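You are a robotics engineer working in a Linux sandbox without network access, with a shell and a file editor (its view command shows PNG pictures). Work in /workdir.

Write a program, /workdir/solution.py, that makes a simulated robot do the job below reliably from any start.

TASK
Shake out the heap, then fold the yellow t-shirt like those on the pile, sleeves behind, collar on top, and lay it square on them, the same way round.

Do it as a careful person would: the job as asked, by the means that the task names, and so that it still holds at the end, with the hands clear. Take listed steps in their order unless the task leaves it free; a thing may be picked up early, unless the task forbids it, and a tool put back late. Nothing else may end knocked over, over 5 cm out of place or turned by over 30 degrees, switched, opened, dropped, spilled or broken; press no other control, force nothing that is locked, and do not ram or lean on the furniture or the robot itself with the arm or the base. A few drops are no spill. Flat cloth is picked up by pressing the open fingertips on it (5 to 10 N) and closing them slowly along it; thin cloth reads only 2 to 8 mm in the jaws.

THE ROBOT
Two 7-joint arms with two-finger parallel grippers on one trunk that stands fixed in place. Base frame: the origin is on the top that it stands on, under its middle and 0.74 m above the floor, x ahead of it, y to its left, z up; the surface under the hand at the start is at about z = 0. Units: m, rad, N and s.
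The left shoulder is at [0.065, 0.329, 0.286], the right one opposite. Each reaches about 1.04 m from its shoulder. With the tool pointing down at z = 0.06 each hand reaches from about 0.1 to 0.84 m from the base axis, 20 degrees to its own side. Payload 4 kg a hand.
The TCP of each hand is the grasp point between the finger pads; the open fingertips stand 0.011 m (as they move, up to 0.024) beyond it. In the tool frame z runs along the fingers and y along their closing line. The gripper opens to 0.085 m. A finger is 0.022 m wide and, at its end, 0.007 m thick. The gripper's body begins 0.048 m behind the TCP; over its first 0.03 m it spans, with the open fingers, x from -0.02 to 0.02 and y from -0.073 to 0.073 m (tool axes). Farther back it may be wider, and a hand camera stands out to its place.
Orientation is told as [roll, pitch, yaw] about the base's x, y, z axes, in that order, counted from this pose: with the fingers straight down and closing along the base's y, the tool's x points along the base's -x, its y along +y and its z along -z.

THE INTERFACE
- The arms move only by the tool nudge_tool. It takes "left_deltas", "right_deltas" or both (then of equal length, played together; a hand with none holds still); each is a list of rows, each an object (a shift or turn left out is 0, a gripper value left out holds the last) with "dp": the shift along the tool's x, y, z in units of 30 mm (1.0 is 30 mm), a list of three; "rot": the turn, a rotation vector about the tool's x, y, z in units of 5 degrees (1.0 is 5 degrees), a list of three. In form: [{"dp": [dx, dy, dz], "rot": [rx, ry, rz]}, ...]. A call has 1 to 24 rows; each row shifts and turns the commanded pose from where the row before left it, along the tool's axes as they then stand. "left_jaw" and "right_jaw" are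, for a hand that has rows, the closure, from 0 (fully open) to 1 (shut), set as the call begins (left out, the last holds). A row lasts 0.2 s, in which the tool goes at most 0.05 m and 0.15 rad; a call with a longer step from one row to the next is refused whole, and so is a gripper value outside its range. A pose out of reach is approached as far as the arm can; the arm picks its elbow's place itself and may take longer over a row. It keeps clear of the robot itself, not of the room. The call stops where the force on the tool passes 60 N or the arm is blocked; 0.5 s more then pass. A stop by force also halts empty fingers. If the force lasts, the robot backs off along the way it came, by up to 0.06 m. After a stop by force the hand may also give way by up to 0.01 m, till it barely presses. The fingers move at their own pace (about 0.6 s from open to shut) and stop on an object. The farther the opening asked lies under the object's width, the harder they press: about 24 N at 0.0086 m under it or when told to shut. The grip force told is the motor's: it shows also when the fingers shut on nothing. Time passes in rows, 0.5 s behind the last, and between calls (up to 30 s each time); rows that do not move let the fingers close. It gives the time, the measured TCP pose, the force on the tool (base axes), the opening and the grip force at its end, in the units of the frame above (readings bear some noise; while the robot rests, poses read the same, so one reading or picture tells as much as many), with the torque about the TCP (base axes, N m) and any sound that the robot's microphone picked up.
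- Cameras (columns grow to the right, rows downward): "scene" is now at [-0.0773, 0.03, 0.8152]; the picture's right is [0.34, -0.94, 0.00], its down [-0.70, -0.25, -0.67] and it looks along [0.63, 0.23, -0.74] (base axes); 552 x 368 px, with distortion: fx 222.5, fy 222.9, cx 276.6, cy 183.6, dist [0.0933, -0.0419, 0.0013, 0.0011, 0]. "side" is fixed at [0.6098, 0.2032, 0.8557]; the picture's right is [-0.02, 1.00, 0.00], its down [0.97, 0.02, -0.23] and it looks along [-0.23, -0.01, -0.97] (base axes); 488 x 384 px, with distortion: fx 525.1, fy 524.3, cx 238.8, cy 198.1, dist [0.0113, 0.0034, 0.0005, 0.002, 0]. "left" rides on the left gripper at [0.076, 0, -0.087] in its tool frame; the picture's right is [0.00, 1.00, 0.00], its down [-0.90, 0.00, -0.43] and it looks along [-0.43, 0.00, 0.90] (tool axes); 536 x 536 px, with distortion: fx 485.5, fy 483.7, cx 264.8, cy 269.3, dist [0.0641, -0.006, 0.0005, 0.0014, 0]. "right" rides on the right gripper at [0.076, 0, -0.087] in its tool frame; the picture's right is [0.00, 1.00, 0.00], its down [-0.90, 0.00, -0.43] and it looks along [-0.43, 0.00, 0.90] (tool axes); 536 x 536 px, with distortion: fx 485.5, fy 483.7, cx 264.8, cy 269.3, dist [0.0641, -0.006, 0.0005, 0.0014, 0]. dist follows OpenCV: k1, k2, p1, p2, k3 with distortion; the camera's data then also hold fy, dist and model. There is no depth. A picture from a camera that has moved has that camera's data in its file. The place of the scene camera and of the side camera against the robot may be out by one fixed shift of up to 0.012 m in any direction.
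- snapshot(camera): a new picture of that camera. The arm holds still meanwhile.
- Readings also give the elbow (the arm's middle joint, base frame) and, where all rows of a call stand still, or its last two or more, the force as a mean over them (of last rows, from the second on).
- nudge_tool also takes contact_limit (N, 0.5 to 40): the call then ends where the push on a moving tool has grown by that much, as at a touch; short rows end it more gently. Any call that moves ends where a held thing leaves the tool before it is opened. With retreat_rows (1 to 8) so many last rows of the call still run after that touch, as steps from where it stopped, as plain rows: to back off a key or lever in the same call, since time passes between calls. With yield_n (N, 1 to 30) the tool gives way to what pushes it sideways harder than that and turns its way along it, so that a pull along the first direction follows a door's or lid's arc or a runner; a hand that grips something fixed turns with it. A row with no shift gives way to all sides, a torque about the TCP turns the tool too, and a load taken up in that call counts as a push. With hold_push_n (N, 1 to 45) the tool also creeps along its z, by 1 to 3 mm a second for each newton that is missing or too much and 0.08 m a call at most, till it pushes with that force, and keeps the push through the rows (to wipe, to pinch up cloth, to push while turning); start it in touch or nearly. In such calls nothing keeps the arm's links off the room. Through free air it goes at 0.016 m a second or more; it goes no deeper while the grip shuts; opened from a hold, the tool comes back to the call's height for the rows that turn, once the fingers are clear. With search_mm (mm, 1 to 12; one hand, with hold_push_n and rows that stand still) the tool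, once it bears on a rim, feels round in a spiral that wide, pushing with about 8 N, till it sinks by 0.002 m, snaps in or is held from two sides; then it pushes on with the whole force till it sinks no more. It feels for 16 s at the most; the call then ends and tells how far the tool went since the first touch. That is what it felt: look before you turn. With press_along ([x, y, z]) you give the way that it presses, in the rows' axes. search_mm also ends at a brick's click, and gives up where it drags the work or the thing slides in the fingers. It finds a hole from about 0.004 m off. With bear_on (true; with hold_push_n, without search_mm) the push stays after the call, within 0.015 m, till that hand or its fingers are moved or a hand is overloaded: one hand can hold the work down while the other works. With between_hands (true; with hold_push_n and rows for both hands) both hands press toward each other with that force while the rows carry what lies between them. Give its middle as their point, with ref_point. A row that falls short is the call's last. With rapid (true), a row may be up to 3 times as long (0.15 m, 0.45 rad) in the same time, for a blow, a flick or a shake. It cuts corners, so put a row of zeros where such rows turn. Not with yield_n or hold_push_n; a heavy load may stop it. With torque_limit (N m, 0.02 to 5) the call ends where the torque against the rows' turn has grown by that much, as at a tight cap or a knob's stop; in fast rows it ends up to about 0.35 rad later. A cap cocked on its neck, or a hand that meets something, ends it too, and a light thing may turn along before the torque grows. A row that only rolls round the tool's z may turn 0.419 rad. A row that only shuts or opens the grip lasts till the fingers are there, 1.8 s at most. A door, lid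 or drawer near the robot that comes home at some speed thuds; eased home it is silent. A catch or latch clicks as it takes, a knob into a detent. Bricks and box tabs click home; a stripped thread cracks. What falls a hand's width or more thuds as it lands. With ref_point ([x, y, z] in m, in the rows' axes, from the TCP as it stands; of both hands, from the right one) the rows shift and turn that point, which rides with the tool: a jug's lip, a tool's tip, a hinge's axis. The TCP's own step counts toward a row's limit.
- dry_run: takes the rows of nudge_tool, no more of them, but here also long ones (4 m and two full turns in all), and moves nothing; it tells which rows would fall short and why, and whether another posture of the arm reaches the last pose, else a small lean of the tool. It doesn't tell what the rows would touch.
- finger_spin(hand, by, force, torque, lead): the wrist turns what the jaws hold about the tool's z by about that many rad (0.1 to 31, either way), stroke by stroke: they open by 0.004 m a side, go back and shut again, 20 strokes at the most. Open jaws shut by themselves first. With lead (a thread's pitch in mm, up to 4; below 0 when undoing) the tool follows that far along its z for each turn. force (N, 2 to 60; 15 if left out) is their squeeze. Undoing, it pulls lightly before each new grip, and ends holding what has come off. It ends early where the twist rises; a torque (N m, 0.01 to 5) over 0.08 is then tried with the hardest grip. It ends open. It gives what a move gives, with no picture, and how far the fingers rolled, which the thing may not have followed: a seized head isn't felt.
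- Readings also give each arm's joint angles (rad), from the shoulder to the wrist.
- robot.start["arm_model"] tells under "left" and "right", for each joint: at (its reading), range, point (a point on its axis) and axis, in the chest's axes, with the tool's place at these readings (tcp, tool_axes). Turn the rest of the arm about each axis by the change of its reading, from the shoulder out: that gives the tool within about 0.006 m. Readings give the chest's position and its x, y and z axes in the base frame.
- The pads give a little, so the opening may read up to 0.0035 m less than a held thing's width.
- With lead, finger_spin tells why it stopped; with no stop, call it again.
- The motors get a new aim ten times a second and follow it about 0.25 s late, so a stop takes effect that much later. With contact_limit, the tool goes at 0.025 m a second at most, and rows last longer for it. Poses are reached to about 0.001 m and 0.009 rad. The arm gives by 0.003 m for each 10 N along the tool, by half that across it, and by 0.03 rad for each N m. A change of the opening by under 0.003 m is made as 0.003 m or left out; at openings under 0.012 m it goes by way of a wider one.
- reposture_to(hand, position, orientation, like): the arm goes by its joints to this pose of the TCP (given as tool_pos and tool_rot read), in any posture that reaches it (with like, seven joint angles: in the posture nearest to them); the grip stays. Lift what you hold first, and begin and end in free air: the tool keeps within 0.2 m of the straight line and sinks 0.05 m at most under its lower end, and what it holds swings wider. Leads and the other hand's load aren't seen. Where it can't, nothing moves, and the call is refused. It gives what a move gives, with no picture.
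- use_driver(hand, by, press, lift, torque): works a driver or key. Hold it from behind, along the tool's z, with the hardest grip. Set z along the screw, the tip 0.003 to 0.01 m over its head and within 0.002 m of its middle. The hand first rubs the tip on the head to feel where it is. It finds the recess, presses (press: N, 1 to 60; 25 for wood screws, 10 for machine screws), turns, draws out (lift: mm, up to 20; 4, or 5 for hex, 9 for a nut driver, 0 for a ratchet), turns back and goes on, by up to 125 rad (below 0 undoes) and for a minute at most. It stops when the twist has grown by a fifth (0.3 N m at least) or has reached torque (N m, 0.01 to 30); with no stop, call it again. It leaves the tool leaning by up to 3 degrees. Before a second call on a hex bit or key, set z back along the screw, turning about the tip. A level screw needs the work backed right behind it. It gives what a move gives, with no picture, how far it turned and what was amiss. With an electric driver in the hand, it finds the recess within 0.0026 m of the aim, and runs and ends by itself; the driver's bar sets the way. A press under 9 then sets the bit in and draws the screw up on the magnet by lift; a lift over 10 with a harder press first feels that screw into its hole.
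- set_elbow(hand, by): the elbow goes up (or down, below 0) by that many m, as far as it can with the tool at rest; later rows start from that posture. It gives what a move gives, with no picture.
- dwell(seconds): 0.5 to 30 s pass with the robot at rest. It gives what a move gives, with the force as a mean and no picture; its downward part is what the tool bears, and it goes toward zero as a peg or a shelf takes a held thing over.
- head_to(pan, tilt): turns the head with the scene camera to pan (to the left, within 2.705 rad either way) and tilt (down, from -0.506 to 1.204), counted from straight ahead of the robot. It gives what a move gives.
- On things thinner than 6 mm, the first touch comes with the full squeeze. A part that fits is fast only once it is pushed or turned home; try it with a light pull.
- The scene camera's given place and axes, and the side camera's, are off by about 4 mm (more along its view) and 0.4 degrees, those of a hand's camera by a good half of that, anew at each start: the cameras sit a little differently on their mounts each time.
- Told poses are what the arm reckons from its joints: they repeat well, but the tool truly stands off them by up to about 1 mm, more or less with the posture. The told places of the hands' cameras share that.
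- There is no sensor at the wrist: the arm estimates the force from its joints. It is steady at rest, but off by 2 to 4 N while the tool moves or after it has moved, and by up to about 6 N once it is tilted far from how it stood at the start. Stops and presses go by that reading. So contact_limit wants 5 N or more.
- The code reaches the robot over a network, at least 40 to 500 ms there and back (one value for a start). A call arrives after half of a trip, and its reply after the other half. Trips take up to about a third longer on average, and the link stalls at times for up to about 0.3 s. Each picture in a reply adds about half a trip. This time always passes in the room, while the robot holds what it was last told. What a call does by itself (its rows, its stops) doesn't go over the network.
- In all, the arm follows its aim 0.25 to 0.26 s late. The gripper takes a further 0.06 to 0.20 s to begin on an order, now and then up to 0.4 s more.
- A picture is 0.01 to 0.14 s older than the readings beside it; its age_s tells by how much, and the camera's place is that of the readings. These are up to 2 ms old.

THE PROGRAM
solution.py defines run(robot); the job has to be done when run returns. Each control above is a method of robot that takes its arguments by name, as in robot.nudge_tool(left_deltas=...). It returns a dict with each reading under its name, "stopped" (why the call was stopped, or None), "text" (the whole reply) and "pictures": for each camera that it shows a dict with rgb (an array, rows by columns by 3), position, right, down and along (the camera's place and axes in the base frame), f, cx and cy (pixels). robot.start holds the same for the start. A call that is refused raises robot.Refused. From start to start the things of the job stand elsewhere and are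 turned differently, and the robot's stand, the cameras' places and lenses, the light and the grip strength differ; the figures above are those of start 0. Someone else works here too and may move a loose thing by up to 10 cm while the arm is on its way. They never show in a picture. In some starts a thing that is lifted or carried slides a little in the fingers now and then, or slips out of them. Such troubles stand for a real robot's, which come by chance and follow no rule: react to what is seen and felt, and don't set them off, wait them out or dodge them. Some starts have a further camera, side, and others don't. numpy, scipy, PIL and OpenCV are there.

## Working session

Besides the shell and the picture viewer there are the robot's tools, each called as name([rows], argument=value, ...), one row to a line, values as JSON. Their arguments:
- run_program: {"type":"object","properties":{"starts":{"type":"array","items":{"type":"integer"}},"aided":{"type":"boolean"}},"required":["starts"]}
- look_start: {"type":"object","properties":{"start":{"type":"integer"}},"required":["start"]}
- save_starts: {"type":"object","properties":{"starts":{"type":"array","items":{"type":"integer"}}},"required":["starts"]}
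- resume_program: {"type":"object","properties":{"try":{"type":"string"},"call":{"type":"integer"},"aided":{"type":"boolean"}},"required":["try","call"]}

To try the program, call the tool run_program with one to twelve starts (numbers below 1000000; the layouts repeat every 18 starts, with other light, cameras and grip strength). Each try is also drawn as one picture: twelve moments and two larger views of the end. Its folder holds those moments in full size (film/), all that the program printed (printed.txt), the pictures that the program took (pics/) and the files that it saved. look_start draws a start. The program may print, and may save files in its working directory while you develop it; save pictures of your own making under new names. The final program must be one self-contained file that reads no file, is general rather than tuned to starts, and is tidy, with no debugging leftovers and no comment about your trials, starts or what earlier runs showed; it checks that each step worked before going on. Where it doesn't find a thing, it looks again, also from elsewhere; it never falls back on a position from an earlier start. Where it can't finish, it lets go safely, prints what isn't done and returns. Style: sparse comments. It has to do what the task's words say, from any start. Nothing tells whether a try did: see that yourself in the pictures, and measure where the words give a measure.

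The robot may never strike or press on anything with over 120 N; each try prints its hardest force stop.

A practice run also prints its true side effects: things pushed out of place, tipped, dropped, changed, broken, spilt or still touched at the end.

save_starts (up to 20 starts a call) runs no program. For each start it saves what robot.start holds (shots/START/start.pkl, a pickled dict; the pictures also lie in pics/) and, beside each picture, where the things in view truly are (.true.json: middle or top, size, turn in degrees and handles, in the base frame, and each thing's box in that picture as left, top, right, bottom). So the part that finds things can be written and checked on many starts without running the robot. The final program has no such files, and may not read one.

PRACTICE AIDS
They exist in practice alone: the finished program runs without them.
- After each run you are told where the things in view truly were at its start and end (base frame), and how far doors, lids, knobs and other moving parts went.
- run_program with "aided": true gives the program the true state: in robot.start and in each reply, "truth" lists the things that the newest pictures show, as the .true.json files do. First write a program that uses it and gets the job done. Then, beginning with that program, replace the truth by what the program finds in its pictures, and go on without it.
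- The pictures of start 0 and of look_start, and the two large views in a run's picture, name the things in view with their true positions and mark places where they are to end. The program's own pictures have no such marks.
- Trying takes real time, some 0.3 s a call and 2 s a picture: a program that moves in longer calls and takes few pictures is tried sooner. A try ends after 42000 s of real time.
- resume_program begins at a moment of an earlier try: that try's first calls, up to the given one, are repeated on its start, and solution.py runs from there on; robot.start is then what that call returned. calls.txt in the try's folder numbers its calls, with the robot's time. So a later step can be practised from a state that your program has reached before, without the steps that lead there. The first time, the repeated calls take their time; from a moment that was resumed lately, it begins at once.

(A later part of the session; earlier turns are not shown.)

```bash
cd /workdir/dev; cat src/5_job.py
```

```text
UPRIGHT = (0.0, 0.0)
PATIENCE = 1000                   # s after which nothing is begun anew
ALL_LAYERS = 0.0068               # the least opening with the whole packet in the jaws
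SIDE_RELEASE = (0.1, (0.028, 0.004))
CROSS_RELEASE = (0.1, (0.035, 0.004))


class Hands:
    """Looking, pinching and carrying."""

    def __init__(self, robot):
        self.robot, self.arms = robot, Arms(robot)
        self.room = self.cloth = self.pile = self.line = None
        self.yaws = {}

    def view(self, camera):
        reply = self.robot.snapshot(camera=camera)
        return View(camera, reply['pictures'][camera], self.arms.last)

    def look(self, left, right=None, height=0.58, aside=0.1):
        targets = {'left': left, 'right': left if right is None else right}
        poses = choose({h: look_options(h, targets[h], height, aside) for h in HANDS}, 0.06)[0]
        self.arms.travel(poses, {h: FULL for h in HANDS})
        self.arms.unwind(0.5)
        self.arms.settle({})
        return [self.view(h) for h in HANDS]

    def survey(self):
        """Looks over the table, from more places while the shirt or the pile is missing."""
        views = []
        for x, left, right in ((0.35, 0.42, -0.15), (0.55, 0.15, -0.45), (0.22, 0.55, 0.0)):
            views += self.look(vec(x, left), vec(x, right)) + [self.view('scene')]
            try:
                self.room = self.room or Room(views)
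                self.cloth = Cloth(views, grown(self.room.top, 0.03))
                self.room.update(views, self.cloth)
                if self.pile is None or not (self.cloth.mask & self.pile.mask).any():
                    self.pile = Pile(views, 0.05)
                return
            except Trouble as trouble:
                missing = trouble
        raise missing

    def see_pile(self):
        for _ in range(3):
            near = self.pile.middle
            try:
                self.pile = Pile(self.look(near, height=0.5, aside=0.2))
            except Trouble:
                self.survey()
                continue
            if norm(self.pile.middle - near) < 0.04:
                return
        raise Trouble('the pile is not in sight')

    def see_cloth(self, near=None, z=0.003):
        near = self.cloth.middle if near is None else near
        for _ in range(3):
            views = self.look(near)
            try:
                self.cloth = Cloth(views, grown(self.room.top, 0.03), z)
            except Trouble:
                self.survey()
            else:
                self.room.update(views, self.cloth)
                if self.cloth.whole:
                    return
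            near = self.cloth.middle

    def moved(self, camera, mask, colour, z, margin, within):
        """Whether a new picture shows bare table where a thing was, or its colour on what was bare table."""
        *hsv, seen = self.view(camera).on(z)
        rim = grown(mask, margin) & grown(~mask, margin)
        return area(seen & within & ~rim & np.where(mask, green(*hsv), colour(*hsv))) > 0.0018

    def level(self, point):
        """The height of what the cloth rests on."""
        return self.pile.top if sample(grown(self.pile.mask, 0.01), point) else 0.0

    def pinch(self, grips, gap=0.028, scoop=0.08, later=None, hover=0.08):
        """Takes the cloth at its edge; a grip is the point on the edge, the way inward and the slack in that way."""
        arms, options, crowded = self.arms, {}, grown(self.room.things, 0.012)
        level = {h: self.level(edge + inward * gap) for h, (edge, inward, _) in grips.items()}
        # On the pile both fingers stay on the shirt, and the hand doesn't slide.
        travel = {h: 0.0 if level[h] else gap for h in grips}
        for h, (edge, inward, slack) in grips.items():
            deeper = [d for d in (0, 0.005, 0.01) if level[h] or not sample(crowded, edge + inward * (d - 0.007))] + [0.015]
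            q, cost = pinch_options(h, edge + inward * (gap - 0.003 + deeper[0]), inward, slack,
                                    later[h] if later else (), 0.0 if level[h] else scoop, travel[h])
            options[h] = self.room.weigh(h, (shifted(q, level[h] * 1.2), cost))
        low = choose(options)[0]
        above = {h: shifted(low[h], hover) if h in low else parked(h) for h in HANDS}
        arms.travel(above, {h: gap for h in low})
        if arms.wound_up(1.3):
            arms.move([{h: shifted(above[h], 0.1) for h in low}])
            arms.unwind(1.3)
            arms.move([above])
        arms.raise_elbows()
        for h in low:
            near = (norm(GRID - grips[h][0], axis=-1) < 0.07) & (self.cloth.mask | ~self.room.things)
            if self.moved(h, self.cloth.mask, yellow, level[h] + 0.006, 0.012, near):
                raise Missed('the shirt has been moved')
        arms.move([{h: shifted(low[h], dz) for h in low} for dz in (0.014, 0.002)], [0.04, 0.006])
        arms.call([{h: shifted(arms.aim[h], 0, k * slide(low[h][3], grips[h][1], travel[h])) for h in low}
                   for k in (0, 0, 0, 0.5, 1)], hold_push_n=7)
        arms.call([{h: shifted(arms.aim[h], 0.0001 * k) for h in low} for k in (1, 2, 3, 4)], {h: 0.0 for h in low})
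        self.yaws = {h: low[h][3] for h in low}
        if not self.holding():
            self.let_go(np.zeros(2), gap)
            raise Missed('a pinch came up empty')
        if len(low) == 2:
            self.line = unit(self.tip('left') - self.tip('right'))

    def holding(self, least=0.0006):
        return all(least < self.arms.opening(h) < 0.025 for h in self.yaws)

    def tip(self, h):
        return fingertips(self.arms.aim[h])[:2]

    def held(self):
        """The middle between the hands, and their span."""
        return (self.tip('left') + self.tip('right')) / 2, norm(self.tip('left') - self.tip('right'))

    def poses(self, points, lean, turn=0.0, before=None):
        before = before or self.arms.aim
        return choose({h: self.room.weigh(h, carry_options(h, points[h], self.yaws[h] + turn, lean, before[h]))
                       for h in points}, 0.02)[0]

    def route(self, stops):
        """Stages for both hands on one edge; a stop is its middle, the line to the left hand, span, height and lean."""
        stages, before = [], None
        for middle, line, span, z, lean in stops:
            points = {h: vec(*(middle + SIDE[h] * line * span / 2), z) for h in HANDS}
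            before = self.poses(points, lean, swing(self.line, line), before)
            stages.append(before)
        return stages

    def turning(self, start, end, line, span, z):
        """Stops that carry the hanging shirt from start to end and turn it to the line."""
        now = self.tip('left') - self.tip('right')
        turn = swing(now, line)
        steps = max(abs(turn) / 0.5, norm(end - start) / 0.2)
        return [(start + (end - start) * k, heading(bearing(now) + turn * k), span, z, UPRIGHT)
                for k in np.linspace(0, 1, 2 + int(steps))]

    def fold_over(self, ends, way, lean, sweep):
        """Takes the held edge over in an arc, along the way, to each hand's end; after an early slip it goes back."""
        starts = {h: vec(*self.tip(h), 0) for h in ends}
        stages, before = [], None
        for k in np.arange(1, 7) / 6:
            ahead, rise = (1 - math.cos(k * math.pi)) / 2, 0.42 * math.sin(k * math.pi)
            points = {h: starts[h] + (ends[h] - starts[h]) * vec(ahead, ahead, k) + UP * rise * norm(ends[h] - starts[h])
                      for h in ends}
            before = self.poses(points, -way * lean * k * k, before=before)
            stages.append(before)
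        try:
            self.arms.move(stages, 0.035, holding=True)
        except Slipped:
            if all(norm(self.tip(h) - starts[h][:2]) < 3 * norm(self.tip(h) - ends[h][:2]) for h in ends):
                self.arms.move([self.poses({h: starts[h] + 0.006 * UP for h in ends}, 0.3 * way)], 0.035)
                self.let_go(-way)
                raise Missed('the shirt slipped out of a hand') from None
            self.arms.move(stages[-1:], 0.035)
        self.let_go(way, sweep=sweep)

    def let_go(self, away, gap=0.03, sweep=(0.018, 0.013)):
        """Opens, and draws the fingers away and up by the sweep, so that the held edge falls flat."""
        aims = {h: self.arms.aim[h] for h in self.yaws}
        dips = {h: 0.002 + gap / 2 * abs(axes(q)[2, 1]) for h, q in aims.items()}
        stages = [{h: shifted(q, dips[h] * k + dz, away * d) for h, q in aims.items()}
                  for k, d, dz in ((0.4, 0, 0), (0.8, 0, 0), (1, 0.002, 0), (1, sweep[0] / 2, sweep[1] / 2), (1, *sweep))]
        ease = np.linspace(1, 0, 6)
        above = {h: shifted(stages[-1][h], 0.06, away * 0.01) * np.c_[np.ones((6, 4)), ease, ease] for h in aims}
        stages.append(choose({h: (q, strain(h, q) + 1 - ease) for h, q in above.items()}, 0.02)[0])
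        self.yaws = {}
        with contextlib.suppress(OutOfReach):
            self.arms.move(stages, jaws={h: gap for h in aims})

    def put_down(self):
        """Lowers whatever the hands hold to where it last lay, and lets go."""
        if not self.yaws:
            return
        tips = np.array([fingertips(self.arms.aim[h]) for h in self.yaws])
        places = tips[:, :2] - tips[:, :2].mean(0) + self.cloth.middle
        for z in (tips[:, 2].max(), self.level(self.cloth.middle) + 0.04):
            with contextlib.suppress(Trouble):
                self.arms.move([self.poses({h: vec(*place, z) for h, place in zip(self.yaws, places)}, UPRIGHT)], 0.035)
        with contextlib.suppress(Trouble):
            self.let_go(np.zeros(2), 0.05)


class Job(Hands):
    """The steps of the job."""

    def __init__(self, robot):
        super().__init__(robot)
        self.frame = self.packet = None
        self.hem_half = FOLD

    def lay(self, grips, gap, hover, span, hang, end, way, line):
        """Lifts the shirt by two points, shakes it, and draws it down along the way till the hands are at end."""
        arms = self.arms
        start, top = end - way * (hang + 0.035), hang + 0.045
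        turn = swing(grips['left'][0] - grips['right'][0], line)
        self.pinch(grips, gap, later={h: [(p + SIDE[h] * line * span / 2, turn) for p in (start, end)] for h in HANDS},
                   hover=hover)
        middle, narrow = self.held()
        centre, aloft = self.cloth.middle, (start + end) / 2
        stops = [((2 * middle + centre) / 3, self.line, min(narrow, span), self.level(middle) + 0.13, UPRIGHT)]
        if narrow < span - 0.02:
            arms.move(self.route(stops + [(centre, self.line, narrow, top, UPRIGHT)]))
            apart = arms.rows(self.route([(centre, self.line, span, top, UPRIGHT)]), 0.03, 0.1)
            stops = []
            if not arms.call(apart, contact_limit=9):
                span = max(narrow, self.held()[1] - 0.03)
        arms.move(self.route(stops + self.turning(centre, aloft, line, span, top)))
        arms.raise_elbows()
        shakes = [(aloft + way * d, line, span, top, UPRIGHT) for d in (0.05, -0.05, 0.05, -0.05, 0.05, 0)]
        arms.move(self.route(shakes), 0.149, rapid=True)
        down = [(start, line, span, hang + 0.02, UPRIGHT), (start + way * 0.05, line, span, hang - 0.04, UPRIGHT),
                (end - way * 0.04, line, span, 0.03, -0.3 * way), (end, line, span, 0.005, -0.5 * way)]
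        arms.move(self.route(down), [0.045, 0.045, 0.045, 0.02])
        self.let_go(way, sweep=(0.032, 0.002))

    def shake_out(self, again):
        """Lifts the shirt by two far tips and lays it out; done again, one of them is the tip that hung lowest."""
        points = self.cloth.outline
        apart = gaps(points, points)
        i = np.argmax(points @ self.frame.way if again else apart.max(1))
        a, b = sorted((points[i], points[apart[i].argmax()]), key=lambda p: -p[1])
        grips = {'left': (a, unit(b - a), 0.5), 'right': (b, unit(a - b), 0.5)}
        frame = self.room.place(FROM_CUFFS, self.room.place(FROM_HEM))
        self.lay(grips, 0.035, 0.13, CUFFS, CUFF_HANG, frame.at(CUFF_HANG), -frame.way, frame.across)
        self.frame = frame
        self.see_cloth(frame.at(0.16))

    def lay_from_hem(self, hem, flip):
        """Lifts the shirt by the corners of its hem and lays it flat, the other side up if asked."""
        edges = {}
        for side in (1, -1):
            corner = self.cloth.tip(hem.at(0, side * HALF), hem.way + side * hem.across, 0.05) - side * hem.across * 0.016
            edge = self.cloth.edge(corner - hem.way * 0.03, hem.way, 0.05)
            edges[side] = corner if edge is None else edge
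        direct = -1 if flip else 1
        side = min((1, -1), key=lambda k: 8 * (k != direct) + self.room.pinch_cost(
            {h: edges[k * SIDE[h]] for h in HANDS}, hem.way, (0.5, 0.5)))
        frame = self.room.place(FROM_HEM, mirrored=side != direct)
        self.lay({h: (edges[side * SIDE[h]], -hem.way, 0.5) for h in HANDS}, 0.03, 0.08, HEM_SPAN, HEM_HANG,
                 frame.at(FROM_HEM.held), frame.way, frame.across * side * direct)
        self.frame = frame
        self.see_cloth(frame.at(LENGTH / 2))

    def spread(self):
        """Shakes the shirt out and gets it to lie flat on its front."""
        self.frame, shaken = None, False
        self.see_cloth(z=self.level(self.cloth.middle) + 0.003)
        for left in range(9, -1, -1):
            hem, score = find_hem(self.cloth, self.frame)
            if score > 0.75:
                self.frame = hem.fitted(self.cloth)
                face_up = self.cloth.area > 0.13 and self.cloth.motif > 0.0012
                if lies_flat(self.cloth, self.frame) and not face_up and self.frame.way[0] > -0.1:
                    return
            if not left or self.arms.last['time'] > PATIENCE:
                break
            try:
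                if score > 0.75:
                    self.lay_from_hem(hem, face_up)
                else:
                    self.shake_out(shaken)
                shaken = score <= 0.75
            except Missed:
                self.see_cloth()
        raise Trouble('the shirt would not lie flat')

    def refit(self, folded):
        self.see_cloth(self.frame.at(LENGTH / 2))
        self.frame = self.frame.fitted(self.cloth, folded)

    def attempt(self, step, look_again):
        """Does a step, which is told how often it has missed, with a fresh look after each miss."""
        for misses in range(4):
            try:
                return step(misses)
            except Missed:
                look_again()
        raise Trouble('the shirt could not be pinched')

    def fold_in(self, side, grips, half, heights):
        frame, inward = self.frame, -side * self.frame.across
        self.pinch(grips)
        reaches = {h: max(side * frame.local(self.tip(h))[1] - half, 0.025) for h in grips}
        self.fold_over({h: vec(*(self.tip(h) + inward * (2 * reach - 0.018)), z)
                        for (h, reach), z in zip(reaches.items(), heights)}, inward, *SIDE_RELEASE)

    def fold_side(self, side, half):
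        """Folds one side onto the back, by its hem corner and its sleeve."""
        frame, inward = self.frame, -side * self.frame.across
        tip = self.cloth.tip(frame.at(0.36, side * SLEEVE), -inward - 0.6 * frame.way, 0.08)
        s = vec(0.021, np.clip(frame.local(tip)[0] - 0.022, 0.31, 0.37))
        edges = frame.at(s, side * frame.side(self.cloth, side, s))
        hands = self.room.share(edges, inward)[1]
        self.fold_in(side, {h: (edge, inward, slack) for h, edge, slack in zip(hands, edges, SIDE_SLACK)}, half, (0.009, 0.018))

    def tuck_in(self, side):
        """Folds in what still sticks out on a folded side; tells whether there was anything."""
        frame, inward = self.frame, -side * self.frame.across
        s = np.arange(0.015, 0.39, 0.005)
        reach = np.convolve(frame.side(self.cloth, side, s), np.ones(3) / 3, 'same')
        if reach.max() < FOLD + 0.02:
            return False
        edge = frame.at(s[reach.argmax()], side * reach.max())
        hand = min(HANDS, key=lambda h: pinch_options(h, edge, inward, 0.5)[1].min())
        self.fold_in(side, {hand: (edge, inward, 0.5)}, FOLD - 0.004, (0.014,))
        return True

    def fold_across(self):
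        """Folds the collar end over onto the hem, holding the shoulders together with their flaps."""
        frame = self.frame
        if not lies_folded(self.cloth, frame, (1, -1)):
            raise Trouble('the sides did not fold straight')
        self.hem_half = min(frame.side(self.cloth, k, vec(0.02, 0.035)).mean() for k in (1, -1))
        t = np.array([k * np.clip(frame.side(self.cloth, k, 0.385)[0] - 0.018, 0.06, 0.08) for k in (1, -1)])
        edges = frame.at(frame.ends(self.cloth, t)[1], t)
        self.pinch({h: (edge, frame.way, 0.3) for h, edge in zip(HANDS, edges)}, 0.04, 0.11)
        places = {h: frame.local(self.tip(h)) for h in HANDS}
        self.fold_over({h: vec(*frame.at(LENGTH - 0.017 - s, t), 0.017) for h, (s, t) in places.items()}, frame.way, *CROSS_RELEASE)

    def fold(self):
        """Folds both sides in, the second to match the first, and then the shirt in half."""
        folded, half = (), FOLD
        for side in (1, -1):
            self.attempt(lambda _: self.fold_side(side, half), lambda: self.refit(folded))
            folded += (side,)
            self.refit(folded)
            for _ in range(2):
                if not self.attempt(lambda _: self.tuck_in(side), lambda: self.refit(folded)):
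                    break
                self.refit(folded)
            if not lies_folded(self.cloth, self.frame, folded):
                raise Trouble('a side did not fold straight')
            half = (FOLD + np.median(self.frame.side(self.cloth, side, np.arange(0.2, 0.39, 0.02)))) / 2
        self.attempt(lambda _: self.fold_across(), lambda: self.refit(folded))
        self.see_packet(self.frame.at(0.1), self.frame.way)

    def see_packet(self, near, way, short=0.03):
        self.see_cloth(near, self.level(near) + 0.012)
        self.packet = Packet(self.cloth, way)
        if not self.packet.like(self.pile, short):
            raise Trouble('the folded shirt is not like those on the pile')

    def lay_packet(self, fold, way, hang, level):
        """Sets the hanging packet's fold down near its place and draws the collar end down along the way."""
        line, span, foot = perp(way), self.held()[1], fold + way * 0.014
        stops = self.turning(self.held()[0], foot, line, span, max(level, self.pile.top) + hang + 0.035)
        self.arms.move(self.route(stops), 0.035, holding=True)
        self.arms.raise_elbows()
        around = norm(GRID - self.pile.middle, axis=-1) < 0.3
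        if level and any(self.moved(h, self.pile.mask, blue, level, 0.025, around) for h in (*HANDS, 'scene')):
            return False
        stops = [(foot + way * k * hang * math.cos(a), line, span, level + z + k * hang * math.sin(a), -0.6 * math.cos(a) * way)
                 for a, k, z in ((1.54, 1, 0), (1.1, 0.93, 0.008), (0.7, 0.9, 0.008), (0.35, 0.91, 0.008))]
        stops.append((fold + way * hang, line, span, level + 0.013, -0.6 * way))
        self.arms.move(self.route(stops), 0.03)
        self.let_go(way, 0.04)
        return True

    def carry_packet(self, misses):
        """Takes the packet by all its layers at the collar end and lays it on the pile."""
        arms, pile, packet, frame = self.arms, self.pile, self.packet, self.packet.frame
        grip = np.clip(self.hem_half - 0.022 - 0.006 * misses, 0.056, GRIP)
        edges = [self.cloth.edge(frame.at(0, SIDE[h] * grip), frame.way, 0.16) for h in HANDS]
        turn = swing(frame.across, perp(pile.way))
        later = {h: [(pile.middle + pile.way * d + SIDE[h] * perp(pile.way) * grip, turn) for d in (-0.1, 0.1)] for h in HANDS}
        self.pinch({h: (edge, -frame.way, 0.3) for h, edge in zip(HANDS, edges)}, 0.048, 0.17, later)
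        if misses < 2 and not self.holding(ALL_LAYERS):
            self.let_go(frame.way, 0.04)
            raise Missed('a hand has not got all the layers')
        middle, span = self.held()
        s, t = frame.local(middle)
        hang, fold = packet.length / 2 - s, frame.at(packet.length / 2, t)
        arms.move(self.route([(fold + frame.way * 0.92 * hang * math.cos(a), self.line, span, 0.92 * hang * math.sin(a), UPRIGHT)
                              for a in (0.35, 0.7, 1.1)]), 0.035, holding=True)
        way = heading(bearing(pile.way) + wrap(bearing(self.line) - bearing(frame.across)))
        place = Frame(pile.middle, pile.way).at(max(packet.length, pile.length) / 2 - 0.002, t)
        if not self.lay_packet(place, way, hang, pile.top):
            self.lay_packet(fold, -perp(self.line), hang, 0.0)
            raise Missed('the pile has been moved')

    def stack(self):
        """Lays the packet on the pile and checks how it lies."""
        def look_again():
            self.see_packet(self.packet.middle, self.packet.way)
            self.see_pile()

        self.see_pile()
        self.attempt(self.carry_packet, look_again)
        self.see_packet(self.pile.middle, self.pile.way, 0.02)
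        if np.abs(self.packet.beyond(self.pile)).max() > 0.023:
            raise Trouble('the folded shirt is not square on the pile')
```

```bash
cd /workdir/dev; cat src/8_log.py x3.py fake.py world.py t1.py
```

```text
# ---- dev only
import os, time
class Logged:
    def __init__(s, robot):
        s.r = robot; s.start = robot.start; s.Refused = robot.Refused; s.f = open('log.txt', 'w'); s.t0 = time.time(); s.n = 0; s.t = 0
    def note(s, *a):
        print('#', *a, file=s.f, flush=True)
    def __getattr__(s, name):
        def call(**kw):
            import traceback
            who = '/'.join(f.name for f in traceback.extract_stack()[:-1] if f.name not in ('run', 'call', 'move', '<module>', '<listcomp>', '<dictcomp>') and 'solution' in f.filename)
            s.n += 1
            try: l = getattr(s.r, name)(**kw)
            except s.Refused as e:
                print(s.n, name, 'REFUSED', e, file=s.f, flush=True); raise
            s.t = l.get('time', s.t)
            if name == 'snapshot':
                for t in l.get('truth') or []:
                    if 'yellow' in t['name']:
                        s.truth = t
                        if getattr(s, 'told', None) != t.get('own_corners'): print('   truth', t.get('centre'), t.get('own_corners'), t.get('neck'), t.get('lies_open'), t.get('top_z'), file=s.f, flush=True)
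                        s.told = t.get('own_corners')
                print(f"{s.n} snap {kw['camera']}", file=s.f, flush=True)
                return l
            known = ('time', 'left_', 'right_', 'chest', 'head pan', 'left joints allow', 'right joints allow', 'stops so far')
            extra = [x for x in l['text'].split('\n') if not x.startswith(known)]
            print(f"{s.n} [{s.t:.1f}|{time.time()-s.t0:.0f}] {name[:5]} {who} {len(kw.get('left_deltas') or kw.get('right_deltas') or [])}", *extra, file=s.f)
            for h in HANDS:
                if h + '_tool_pos' not in l: continue
                R = Rotation.from_euler('xyz', l[h + '_tool_rot']).as_matrix() @ DOWN
                q = to_pose(h, vec(*l[h + '_tool_pos']), R, l[h + '_joint angles'][6])
                print(f"      {h[0]} {l[h+'_tool_pos']} {np.degrees(q[3:]).round().astype(int).tolist()} F{l[h+'_force']} w{l[h+'_grip_width']} q{np.round(l[h+'_joint angles'],2).tolist()}", file=s.f, flush=True)
            return l
        return call
START = int(os.getcwd().split('start')[-1].split('_')[0]) if 'start' in os.getcwd() else 0


def fr(f): return '%s %.1f'%(f.hem.round(3),math.degrees(bearing(f.way)))
class Dev(Job):
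    def note(s,*a): s.robot.note(*a)
    def lay(s,grips,gap,hover,span,hang,end,way,line):
        s.note('lay to',end.round(3),'%.0f'%math.degrees(bearing(way))); Job.lay(s,grips,gap,hover,span,hang,end,way,line)
    def see_cloth(s,*a):
        Job.see_cloth(s,*a); C=s.cloth
        if C.area>0.11 or not s.__dict__.get('flat'):
            hem,score=find_hem(C,s.frame); s.note('cloth area %.3f motif %.0f whole %s hem %.2f'%(C.area,C.motif*1e4,C.whole,score),*((fr(hem.fitted(C)),lies_flat(C,hem.fitted(C))) if hem else ()))
    def refit(s,folded):
        Job.refit(s,folded); f=s.frame; S=np.arange(0.02,0.41,0.04)
        s.note('frame',fr(f),'sides',*[(f.side(s.cloth,k,S)*1000).round().astype(int) for k in (1,-1)],'ends',*(f.ends(s.cloth,np.linspace(-.066,.066,3))*1000).round().astype(int))
    def see_pile(s):
        Job.see_pile(s); P=s.pile; s.note('pile',P.middle.round(4),'%.1f top %.3f size %.3f %.3f'%(math.degrees(bearing(P.way)),P.top,P.length,P.width))
    def see_packet(s,*a):
        Job.see_packet(s,*a); P=s.packet; s.note('packet',P.middle.round(4),'%.1f size %.3f %.3f fill %.2f motif %.0f'%(math.degrees(bearing(P.way)),P.length,P.width,P.fill,s.cloth.motif*1e4),'beyond',(P.beyond(s.pile)*1000).round().astype(int).tolist() if norm(P.middle-s.pile.middle)<0.1 else '')
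    def pinch(s,*a,**k):
        try: Job.pinch(s,*a,**k)
        except Missed as e: s.note('missed',e); raise
    def aloft(s):
        for c in ('left','right','scene'): s.view(c)
def run(robot):
    robot=Logged(robot); g=Dev(robot)
    try:
        g.survey(); g.spread(); g.flat=True; g.fold(); g.stack()
    except Trouble as e:
        g.note('TROUBLE',e); g.view('scene')
# joint-level stand-in for catching programming errors before a real try
import pickle,json,numpy as np,math,os,sys
from scipy.spatial.transform import Rotation as Rot
from kin import Arm
import lay
DOWN=np.diag([-1.,1,-1]); H=('left','right')
class Refused(Exception): pass
class Fake:
    Refused=Refused
    def __init__(s,S,mod,world=None):
        s.start=pickle.load(open(f'/workdir/shots/{S%18}/start.pkl','rb')); s.m=mod
        s.start['truth']=list(lay.truth(S%18).values())
        s.arm={h:Arm(s.start['arm_model'][h],np.array(s.start['chest position'])) for h in H}
        s.q={h:np.array(s.start[h+'_joint angles']) for h in H}; s.w={h:0.085 for h in H}; s.F={h:0 for h in H}
        s.aim={h:s.arm[h].fk(s.q[h])[:2] for h in H}; s.t=0; s.world=world
    def ik(s,h,q,p,R,like=None,n=25):
        a=s.arm[h]; q=q.copy()
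        for i in range(n):
            t,S,P,A=a.fk(q); e=np.r_[p-t,Rot.from_matrix(R@S.T).as_rotvec()*0.3]
            if np.abs(e).max()<2e-4 and (like is None or i>n-10): break
            J=np.r_[np.cross(A,t-P).T,A.T*0.3]
            free=np.ones(7)
            for _ in range(2):
                Jf=J*free; G=Jf.T@np.linalg.inv(Jf@Jf.T+1e-4*np.eye(6)); d=G@e
                if like is not None and i<n-15: d+=(np.eye(7)-G@Jf)@(like-q)*0.5*free
                d*=min(1,0.25/np.abs(d).max())
                hit=(q+d<a.rng[:,0])|(q+d>a.rng[:,1])
                if not hit.any(): break
                free[hit]=0
            q=np.clip(q+d,a.rng[:,0],a.rng[:,1])
        t,S,_,_=a.fk(q)
        return q,np.linalg.norm(p-t),Rot.from_matrix(R@S.T).magnitude()
    def state(s,text='',stopped=None):
        st=dict(s.start,text=text,stopped=stopped,time=s.t); st.pop('pictures')
        for h in H:
            t,R,P,_=s.arm[h].fk(s.q[h])
            st[h+'_tool_pos']=t.round(4).tolist(); st[h+'_tool_rot']=Rot.from_matrix(R@DOWN).as_euler('xyz').round(4).tolist()
            st[h+'_joint angles']=s.q[h].tolist(); st[h+'_elbow']=P[3].tolist(); st[h+'_grip_width']=s.w[h]; st[h+'_force']=[0,0,s.F[h]]
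        return st
    def tip(s,h):
        t,R,_,_=s.arm[h].fk(s.q[h]); return t+0.0237*R[:,2]
    def nudge_tool(s,**kw):
        m=s.m; text=''; lim=3 if kw.get('rapid') else 1
        hands=[h for h in H if kw.get(h+'_deltas')]; n=len(kw[hands[0]+'_deltas']); assert 1<=n<=24 and all(len(kw[h+'_deltas'])==n for h in hands)
        for h in hands:
            s.F[h]=7 if 'hold_push_n' in kw else 0
            if h+'_jaw' in kw:
                assert 0<=kw[h+'_jaw']<=1; w=0.085*(1-kw[h+'_jaw'])
                if s.world: w=s.world.jaw(s,h,w)
                s.w[h]=w
        worst=1
        for i in range(n):
            short=False
            for h in hands:
                r=kw[h+'_deltas'][i]; p,R=s.aim[h]
                d=np.array(r.get('dp',[0,0,0]))*.03;w=np.radians(np.array(r.get('rot',[0,0,0]))*5)
                assert np.linalg.norm(d)<=.05*lim and np.linalg.norm(w)<=.15*lim,(d,w)
                s.aim[h]=p+R@d,R@Rot.from_rotvec(w).as_matrix()
                s.q[h],ep,er=s.ik(h,s.q[h],*s.aim[h])
                if ep>0.006 or er>0.05: short=True; text+=f'\nWARN {h} hand out of reach row {i+1} {ep:.3f} {er:.2f}'
                if s.tip(h)[2]<-0.004 and s.w[h]<0.06: text+=f'\nWARN {h} under the table'
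            st=s.state(); q=[m.to_pose(h,np.array(st[h+'_tool_pos']),s.arm[h].fk(s.q[h])[1],s.q[h][6]) for h in H]
            worst=min(worst,m.clearance(*q))
            if s.world: s.world.step(s)
            s.t+=0.2
            if short:
                for h in hands: s.aim[h]=s.arm[h].fk(s.q[h])[:2]
                break
        if worst<0.012: text+=f'\nWARN clearance {worst:.3f}'
        s.t+=0.7
        return s.state(text)
    def reposture_to(s,hand,position,orientation,like):
        R=Rot.from_euler('xyz',orientation).as_matrix()@DOWN; like=np.array(like)
        q,ep,er=s.ik(hand,like,np.array(position),R,like,60)
        if ep>0.003: raise Refused('no')
        s.q[hand]=q; s.aim[hand]=(np.array(position),R); s.t+=2; return s.state()
    def snapshot(s,camera):
        p=dict(s.start['pictures'][camera])
        if camera in H:
            t,R,_,_=s.arm[camera].fk(s.q[camera])
            p.update(position=t+R@[0.076,0,-0.087],right=R[:,1],down=R@[-0.903,0,-0.43],along=R@[-0.43,0,0.903])
        if s.world: p['rgb']=s.world.render(p)
        return dict(s.state(),pictures={camera:p})
    def head_to(s,pan,tilt): return s.state()
    def dwell(s,seconds): return s.state()
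# scripted paper world: the outline follows what the job means to do
import numpy as np,cv2,math,pickle,lay,json
class World:
    def __init__(s,S,m):
        s.m=m; T=lay.truth(S%18); s.T=T; st=pickle.load(open(f'/workdir/shots/{S%18}/start.pkl','rb'))
        vs=[m.View(c,p,st) for c,p in st['pictures'].items()]; s.table=m.outline(m.find_table(vs))[::5]
        b=T['folded blue t-shirt']; s.pc=np.array(b['centre'][:2]); s.pu=m.heading(math.radians(b['yaw']+90))
        tw=T['purple towel']['centre'][:2] if 'purple towel' in T else {2:(0.82,-0.25),16:(0.598,0.273)}[S%18]
        s.towel=np.array(tw)+np.array([[1,1],[1,-1],[-1,-1],[-1,1]])*[0.1,0.115]
        y=T['yellow t-shirt']; c=np.array(y['own_corners'])[2:,:2]; a=m.unit(c[1]-c[0]); n=m.perp(a); mid=c.mean(0); n=n*np.sign(n@(np.array(y['neck'][:2])-mid))
        s.cloth=mid+np.array([(-.122,0),(-.07,.08),(.05,.09),(.122,0),(.06,-.08),(-.05,-.07)])@np.array([a,n]); s.z=0.002
    def shape(s,frame,left,right=None):
        right=right or left; s.cloth=frame.at(*np.array(left+[(a,-b) for a,b in right[::-1]]).T)
    def jaw(s,f,h,w): return max(w,0.003)
    def step(s,f): pass
    def render(s,p):
        m=s.m; im=np.zeros_like(p['rgb']); im[:]=(90,55,35)
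        def fill(P,z,col):
            P=np.concatenate([np.linspace(a,b,12) for a,b in zip(P,np.roll(P,-1,0))]); X=np.c_[P,0*P[:,0]+z]
            q=dict(p); d=X-q['position']; dep=np.maximum(d@q['along'],0.05); x=d@q['right']/dep; y=d@q['down']/dep
            k=1+q['dist'][0]*np.minimum(x*x+y*y,1)+q['dist'][1]*np.minimum(x*x+y*y,1)**2
            cv2.fillPoly(im,[np.int32(np.c_[x*k*q['f']+q['cx'],y*k*q['fy']+q['cy']]*16)],col,shift=4)
        R=np.array([s.pu,m.perp(s.pu)]); sq=np.array([[1,1],[1,-1],[-1,-1],[-1,1]])
        fill(s.table,0,(130,190,150)); fill(s.towel,0.01,(110,50,120)); fill(s.pc+(sq*[.135,.11])@R,0.01,(220,190,140))
        fill(s.pc+np.array([(.1,.09),(.109,.05),(.095,0),(.109,-.05),(.1,-.09),(-.109,-.09),(-.109,.09)])@R,0.044,(70,120,180))
        fill(s.cloth,s.z,(220,175,40)); return im
FLAT=[(0,.158),(.26,.166),(.27,.205),(.366,.21),(.394,.137),(.426,.064),(.436,.054),(.421,0.001)]
STRIP=[(0,.094),(.412,.094),(.426,.064),(.436,.054),(.421,0.001)]
def hook(m,W):
    J=m.Dev if hasattr(m,'Dev') else m.Job; W.done=set()
    lay0,fold0,go0=J.lay,J.fold_over,J.let_go
    def lay_(s,grips,gap,hover,span,hang,end,way,line):
        lay0(s,grips,gap,hover,span,hang,end,way,line)
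        if hang<0.35: W.shape(m.Frame(end-way*hang,-way),[(0,.158),(.2,.165),(.28,.21),(.32,.2)])
        else: W.f=m.Frame(end+way*0.015,way); W.shape(W.f,FLAT)
        W.z=0.002
    def fold_(s,ends,way,*a,**k):
        fold0(s,ends,way,*a,**k)
        if abs(way@W.f.way)>0.8: W.shape(W.f,[(-.002,.001),(-.015,.054),(0,.094),(.205,.094)])
        else:
            k=-np.sign(way@W.f.across); W.n=getattr(W,'n',0)+len(ends)
            if W.n%2==0: W.done.add(k); W.shape(W.f,*[STRIP if k in W.done else FLAT for k in (1,-1)])
    def go_(s,away,*a,**k):
        tips=[m.fingertips(s.arms.aim[h]) for h in s.yaws]; go0(s,away,*a,**k)
        if tips[0][2]>0.045: W.shape(m.Frame(W.pc+W.pu*0.096,W.pu),[(-.002,.001),(-.015,.054),(0,.094),(.205,.094)]); W.z=0.055
    J.lay,J.fold_over,J.let_go=lay_,fold_,go_
import sys,os,time; sys.path.insert(0,'/workdir'); sys.path.insert(0,'/workdir/dev')
import importlib, fake, world
for S in map(int,sys.argv[1:]):
    d=f'/tmp/f_start{S}'; os.makedirs(d,exist_ok=True); os.chdir(d); t0=time.time()
    import solution as m; importlib.reload(m)
    W=world.World(S,m); world.hook(m,W); f=fake.Fake(S,m,W)
    m.run(f); print(S,'layout',S%18,'sim %.0f s, cpu %.0f s'%(f.t,time.time()-t0),'unwinds',os.popen('grep -c look/unwind log.txt; grep -c pinch/unwind log.txt').read().split(),('\n'+os.popen('grep -E "WARN|REFUSED|TROUBLE|missed" log.txt | cut -c1-150').read()).rstrip())
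```

```bash
cd /workdir; ls runs | tail -20; cat shots/0/pics/*side*.true.json | head -c 3000; echo; grep -E "^#|truth" runs/009_start216/log.txt | cut -c1-330
```

```text
008_start61
008_start64
008_start65
008_start82
008_start83
009_start216
009_start217
009_start218
009_start219
009_start220
009_start221
009_start222
009_start224
009_start225
009_start228
009_start230
009_start232
010_start216
010_start217
010_start218
{"time_s": 0.0, "things": [{"name": "yellow t-shirt", "centre": [0.596, 0.236, 0.032], "corners": [[0.7, 0.207, 0.002], [0.511, 0.325, 0.003], [0.488, 0.272, 0.004], [0.66, 0.127, 0.008]], "top_z": 0.111, "own_corners": [[0.518, 0.221, 0.001], [0.588, 0.239, 0.001], [0.659, 0.146, 0.001], [0.53, 0.305, 0.001]], "lies_open": 0.21, "neck": [0.682, 0.226, 0.005], "box": [193, 244, 324, 384]}, {"name": "folded blue t-shirt", "centre": [0.349, -0.026, 0.041], "size": [0.189, 0.229, 0.021], "yaw": -63.0, "tilt": 0, "foot_top_z": [0.031, 0.052], "box": [37, 79, 178, 225]}, {"name": "folded red t-shirt", "centre": [0.352, -0.033, 0.02], "size": [0.189, 0.229, 0.021], "yaw": -65.0, "tilt": 0, "foot_top_z": [0.008, 0.032], "box": [68, 181, 175, 227]}, {"name": "washing board", "centre": [0.351, -0.028, 0.005], "size": [0.22, 0.27, 0.01], "yaw": -64.0, "tilt": 0, "foot_top_z": [0.0, 0.01], "box": [23, 67, 202, 259]}, {"name": "purple towel", "centre": [0.598, 0.523, 0.016], "corners": [[0.693, 0.419, 0.012], [0.684, 0.628, 0.001], [0.509, 0.628, 0.001], [0.518, 0.407, 0.001]], "top_z": 0.049, "own_corners": [[0.53, 0.397, 0.001], [0.693, 0.419, 0.012], [0.653, 0.626, 0.001], [0.509, 0.628, 0.001]], "lies_open": 0.29, "box": [367, 246, 493, 382]}]}
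   truth [0.596, 0.237, 0.032] [[0.518, 0.221, 0.001], [0.588, 0.239, 0.001], [0.659, 0.146, 0.001], [0.53, 0.305, 0.001]] [0.682, 0.226, 0.005] 0.21 0.111
# cloth area 0.029 motif 0 whole True hem 0.00
# lay to [0.15 0.38] -180
   truth [0.23, 0.407, 0.007] [[0.398, 0.576, 0.009], [0.418, 0.263, 0.002], [0.153, 0.187, 0.004], [0.166, 0.583, 0.012]] [0.273, 0.379, 0.015] 0.65 0.031
# cloth area 0.097 motif 2 whole True hem 1.14 [0.298 0.585] 76.5 False
# lay to [0.626 0.185] -20
   truth [0.426, 0.254, 0.005] [[0.693, 0.324, 0.01], [0.575, 0.03, 0.008], [0.27, 0.119, 0.004], [0.405, 0.438, 0.007]] [0.237, 0.318, 0.002] 0.95 0.034
# cloth area 0.144 motif 0 whole True hem 1.14 [0.635 0.172] -21.0 True
   truth [0.426, 0.221, 0.007] [[0.646, 0.22, 0.025], [0.58, 0.026, 0.008], [0.276, 0.119, 0.004], [0.36, 0.312, 0.025]] [0.257, 0.327, 0.002] 0.67 0.034
# frame [0.65  0.164] -22.9 sides [51 58 59 67 68 68 69 70 72 75] [160 159 160 164 162 165 178 212 201 176] ends [ -1  -2 133] [431 422 421]
   truth [0.435, 0.242, 0.008] [[0.646, 0.221, 0.025], [0.623, 0.121, 0.014], [0.339, 0.253, 0.031], [0.366, 0.319, 0.024]] [0.259, 0.328, 0.002] 0.49 0.041
# frame [0.641 0.142] -25.4 sides [73 79 79 83 84 82 81 82 83 84] [79 82 86 87 84 85 84 85 87 86] ends [-7 -2  1] [427 423 430]
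   truth [0.553, 0.188, 0.015] [[0.645, 0.221, 0.014], [0.626, 0.124, 0.01], [0.543, 0.131, 0.019], [0.592, 0.242, 0.01]] [0.654, 0.144, 0.011] 0.25 0.04
# pile [ 0.3498 -0.0287] 26.6 top 0.055 size 0.217 0.185
# packet [0.561  0.1803] -24.6 size 0.220 0.174 fill 0.93 motif 38 beyond 
   truth [0.246, -0.081, 0.184] [[0.227, -0.013, 0.242], [0.276, -0.096, 0.263], [0.26, -0.128, 0.202], [0.231, -0.019, 0.188]] [0.263, -0.068, 0.281] 0.08 0.299
   truth [0.243, -0.082, 0.184] [[0.227, -0.013, 0.242], [0.276, -0.096, 0.263], [0.258, -0.129, 0.203], [0.228, -0.02, 0.188]] [0.263, -0.068, 0.281] 0.09 0.299
   truth [0.246, -0.081, 0.184] [[0.227, -0.013, 0.242], [0.276, -0.096, 0.263], [0.26, -0.128, 0.202], [0.231, -0.019, 0.188]] [0.263, -0.068, 0.281] 0.08 0.299
   truth [0.344, -0.031, 0.068] [[0.371, 0.06, 0.068], [0.434, -0.009, 0.065], [0.383, -0.07, 0.071], [0.325, 0.027, 0.066]] [0.426, 0.024, 0.057] 0.24 0.097
# packet [ 0.35   -0.0309] 26.6 size 0.212 0.177 fill 0.91 motif 37 beyond [[-3, -6], [-3, -2], [-2, -2], [-2, -6]]
```

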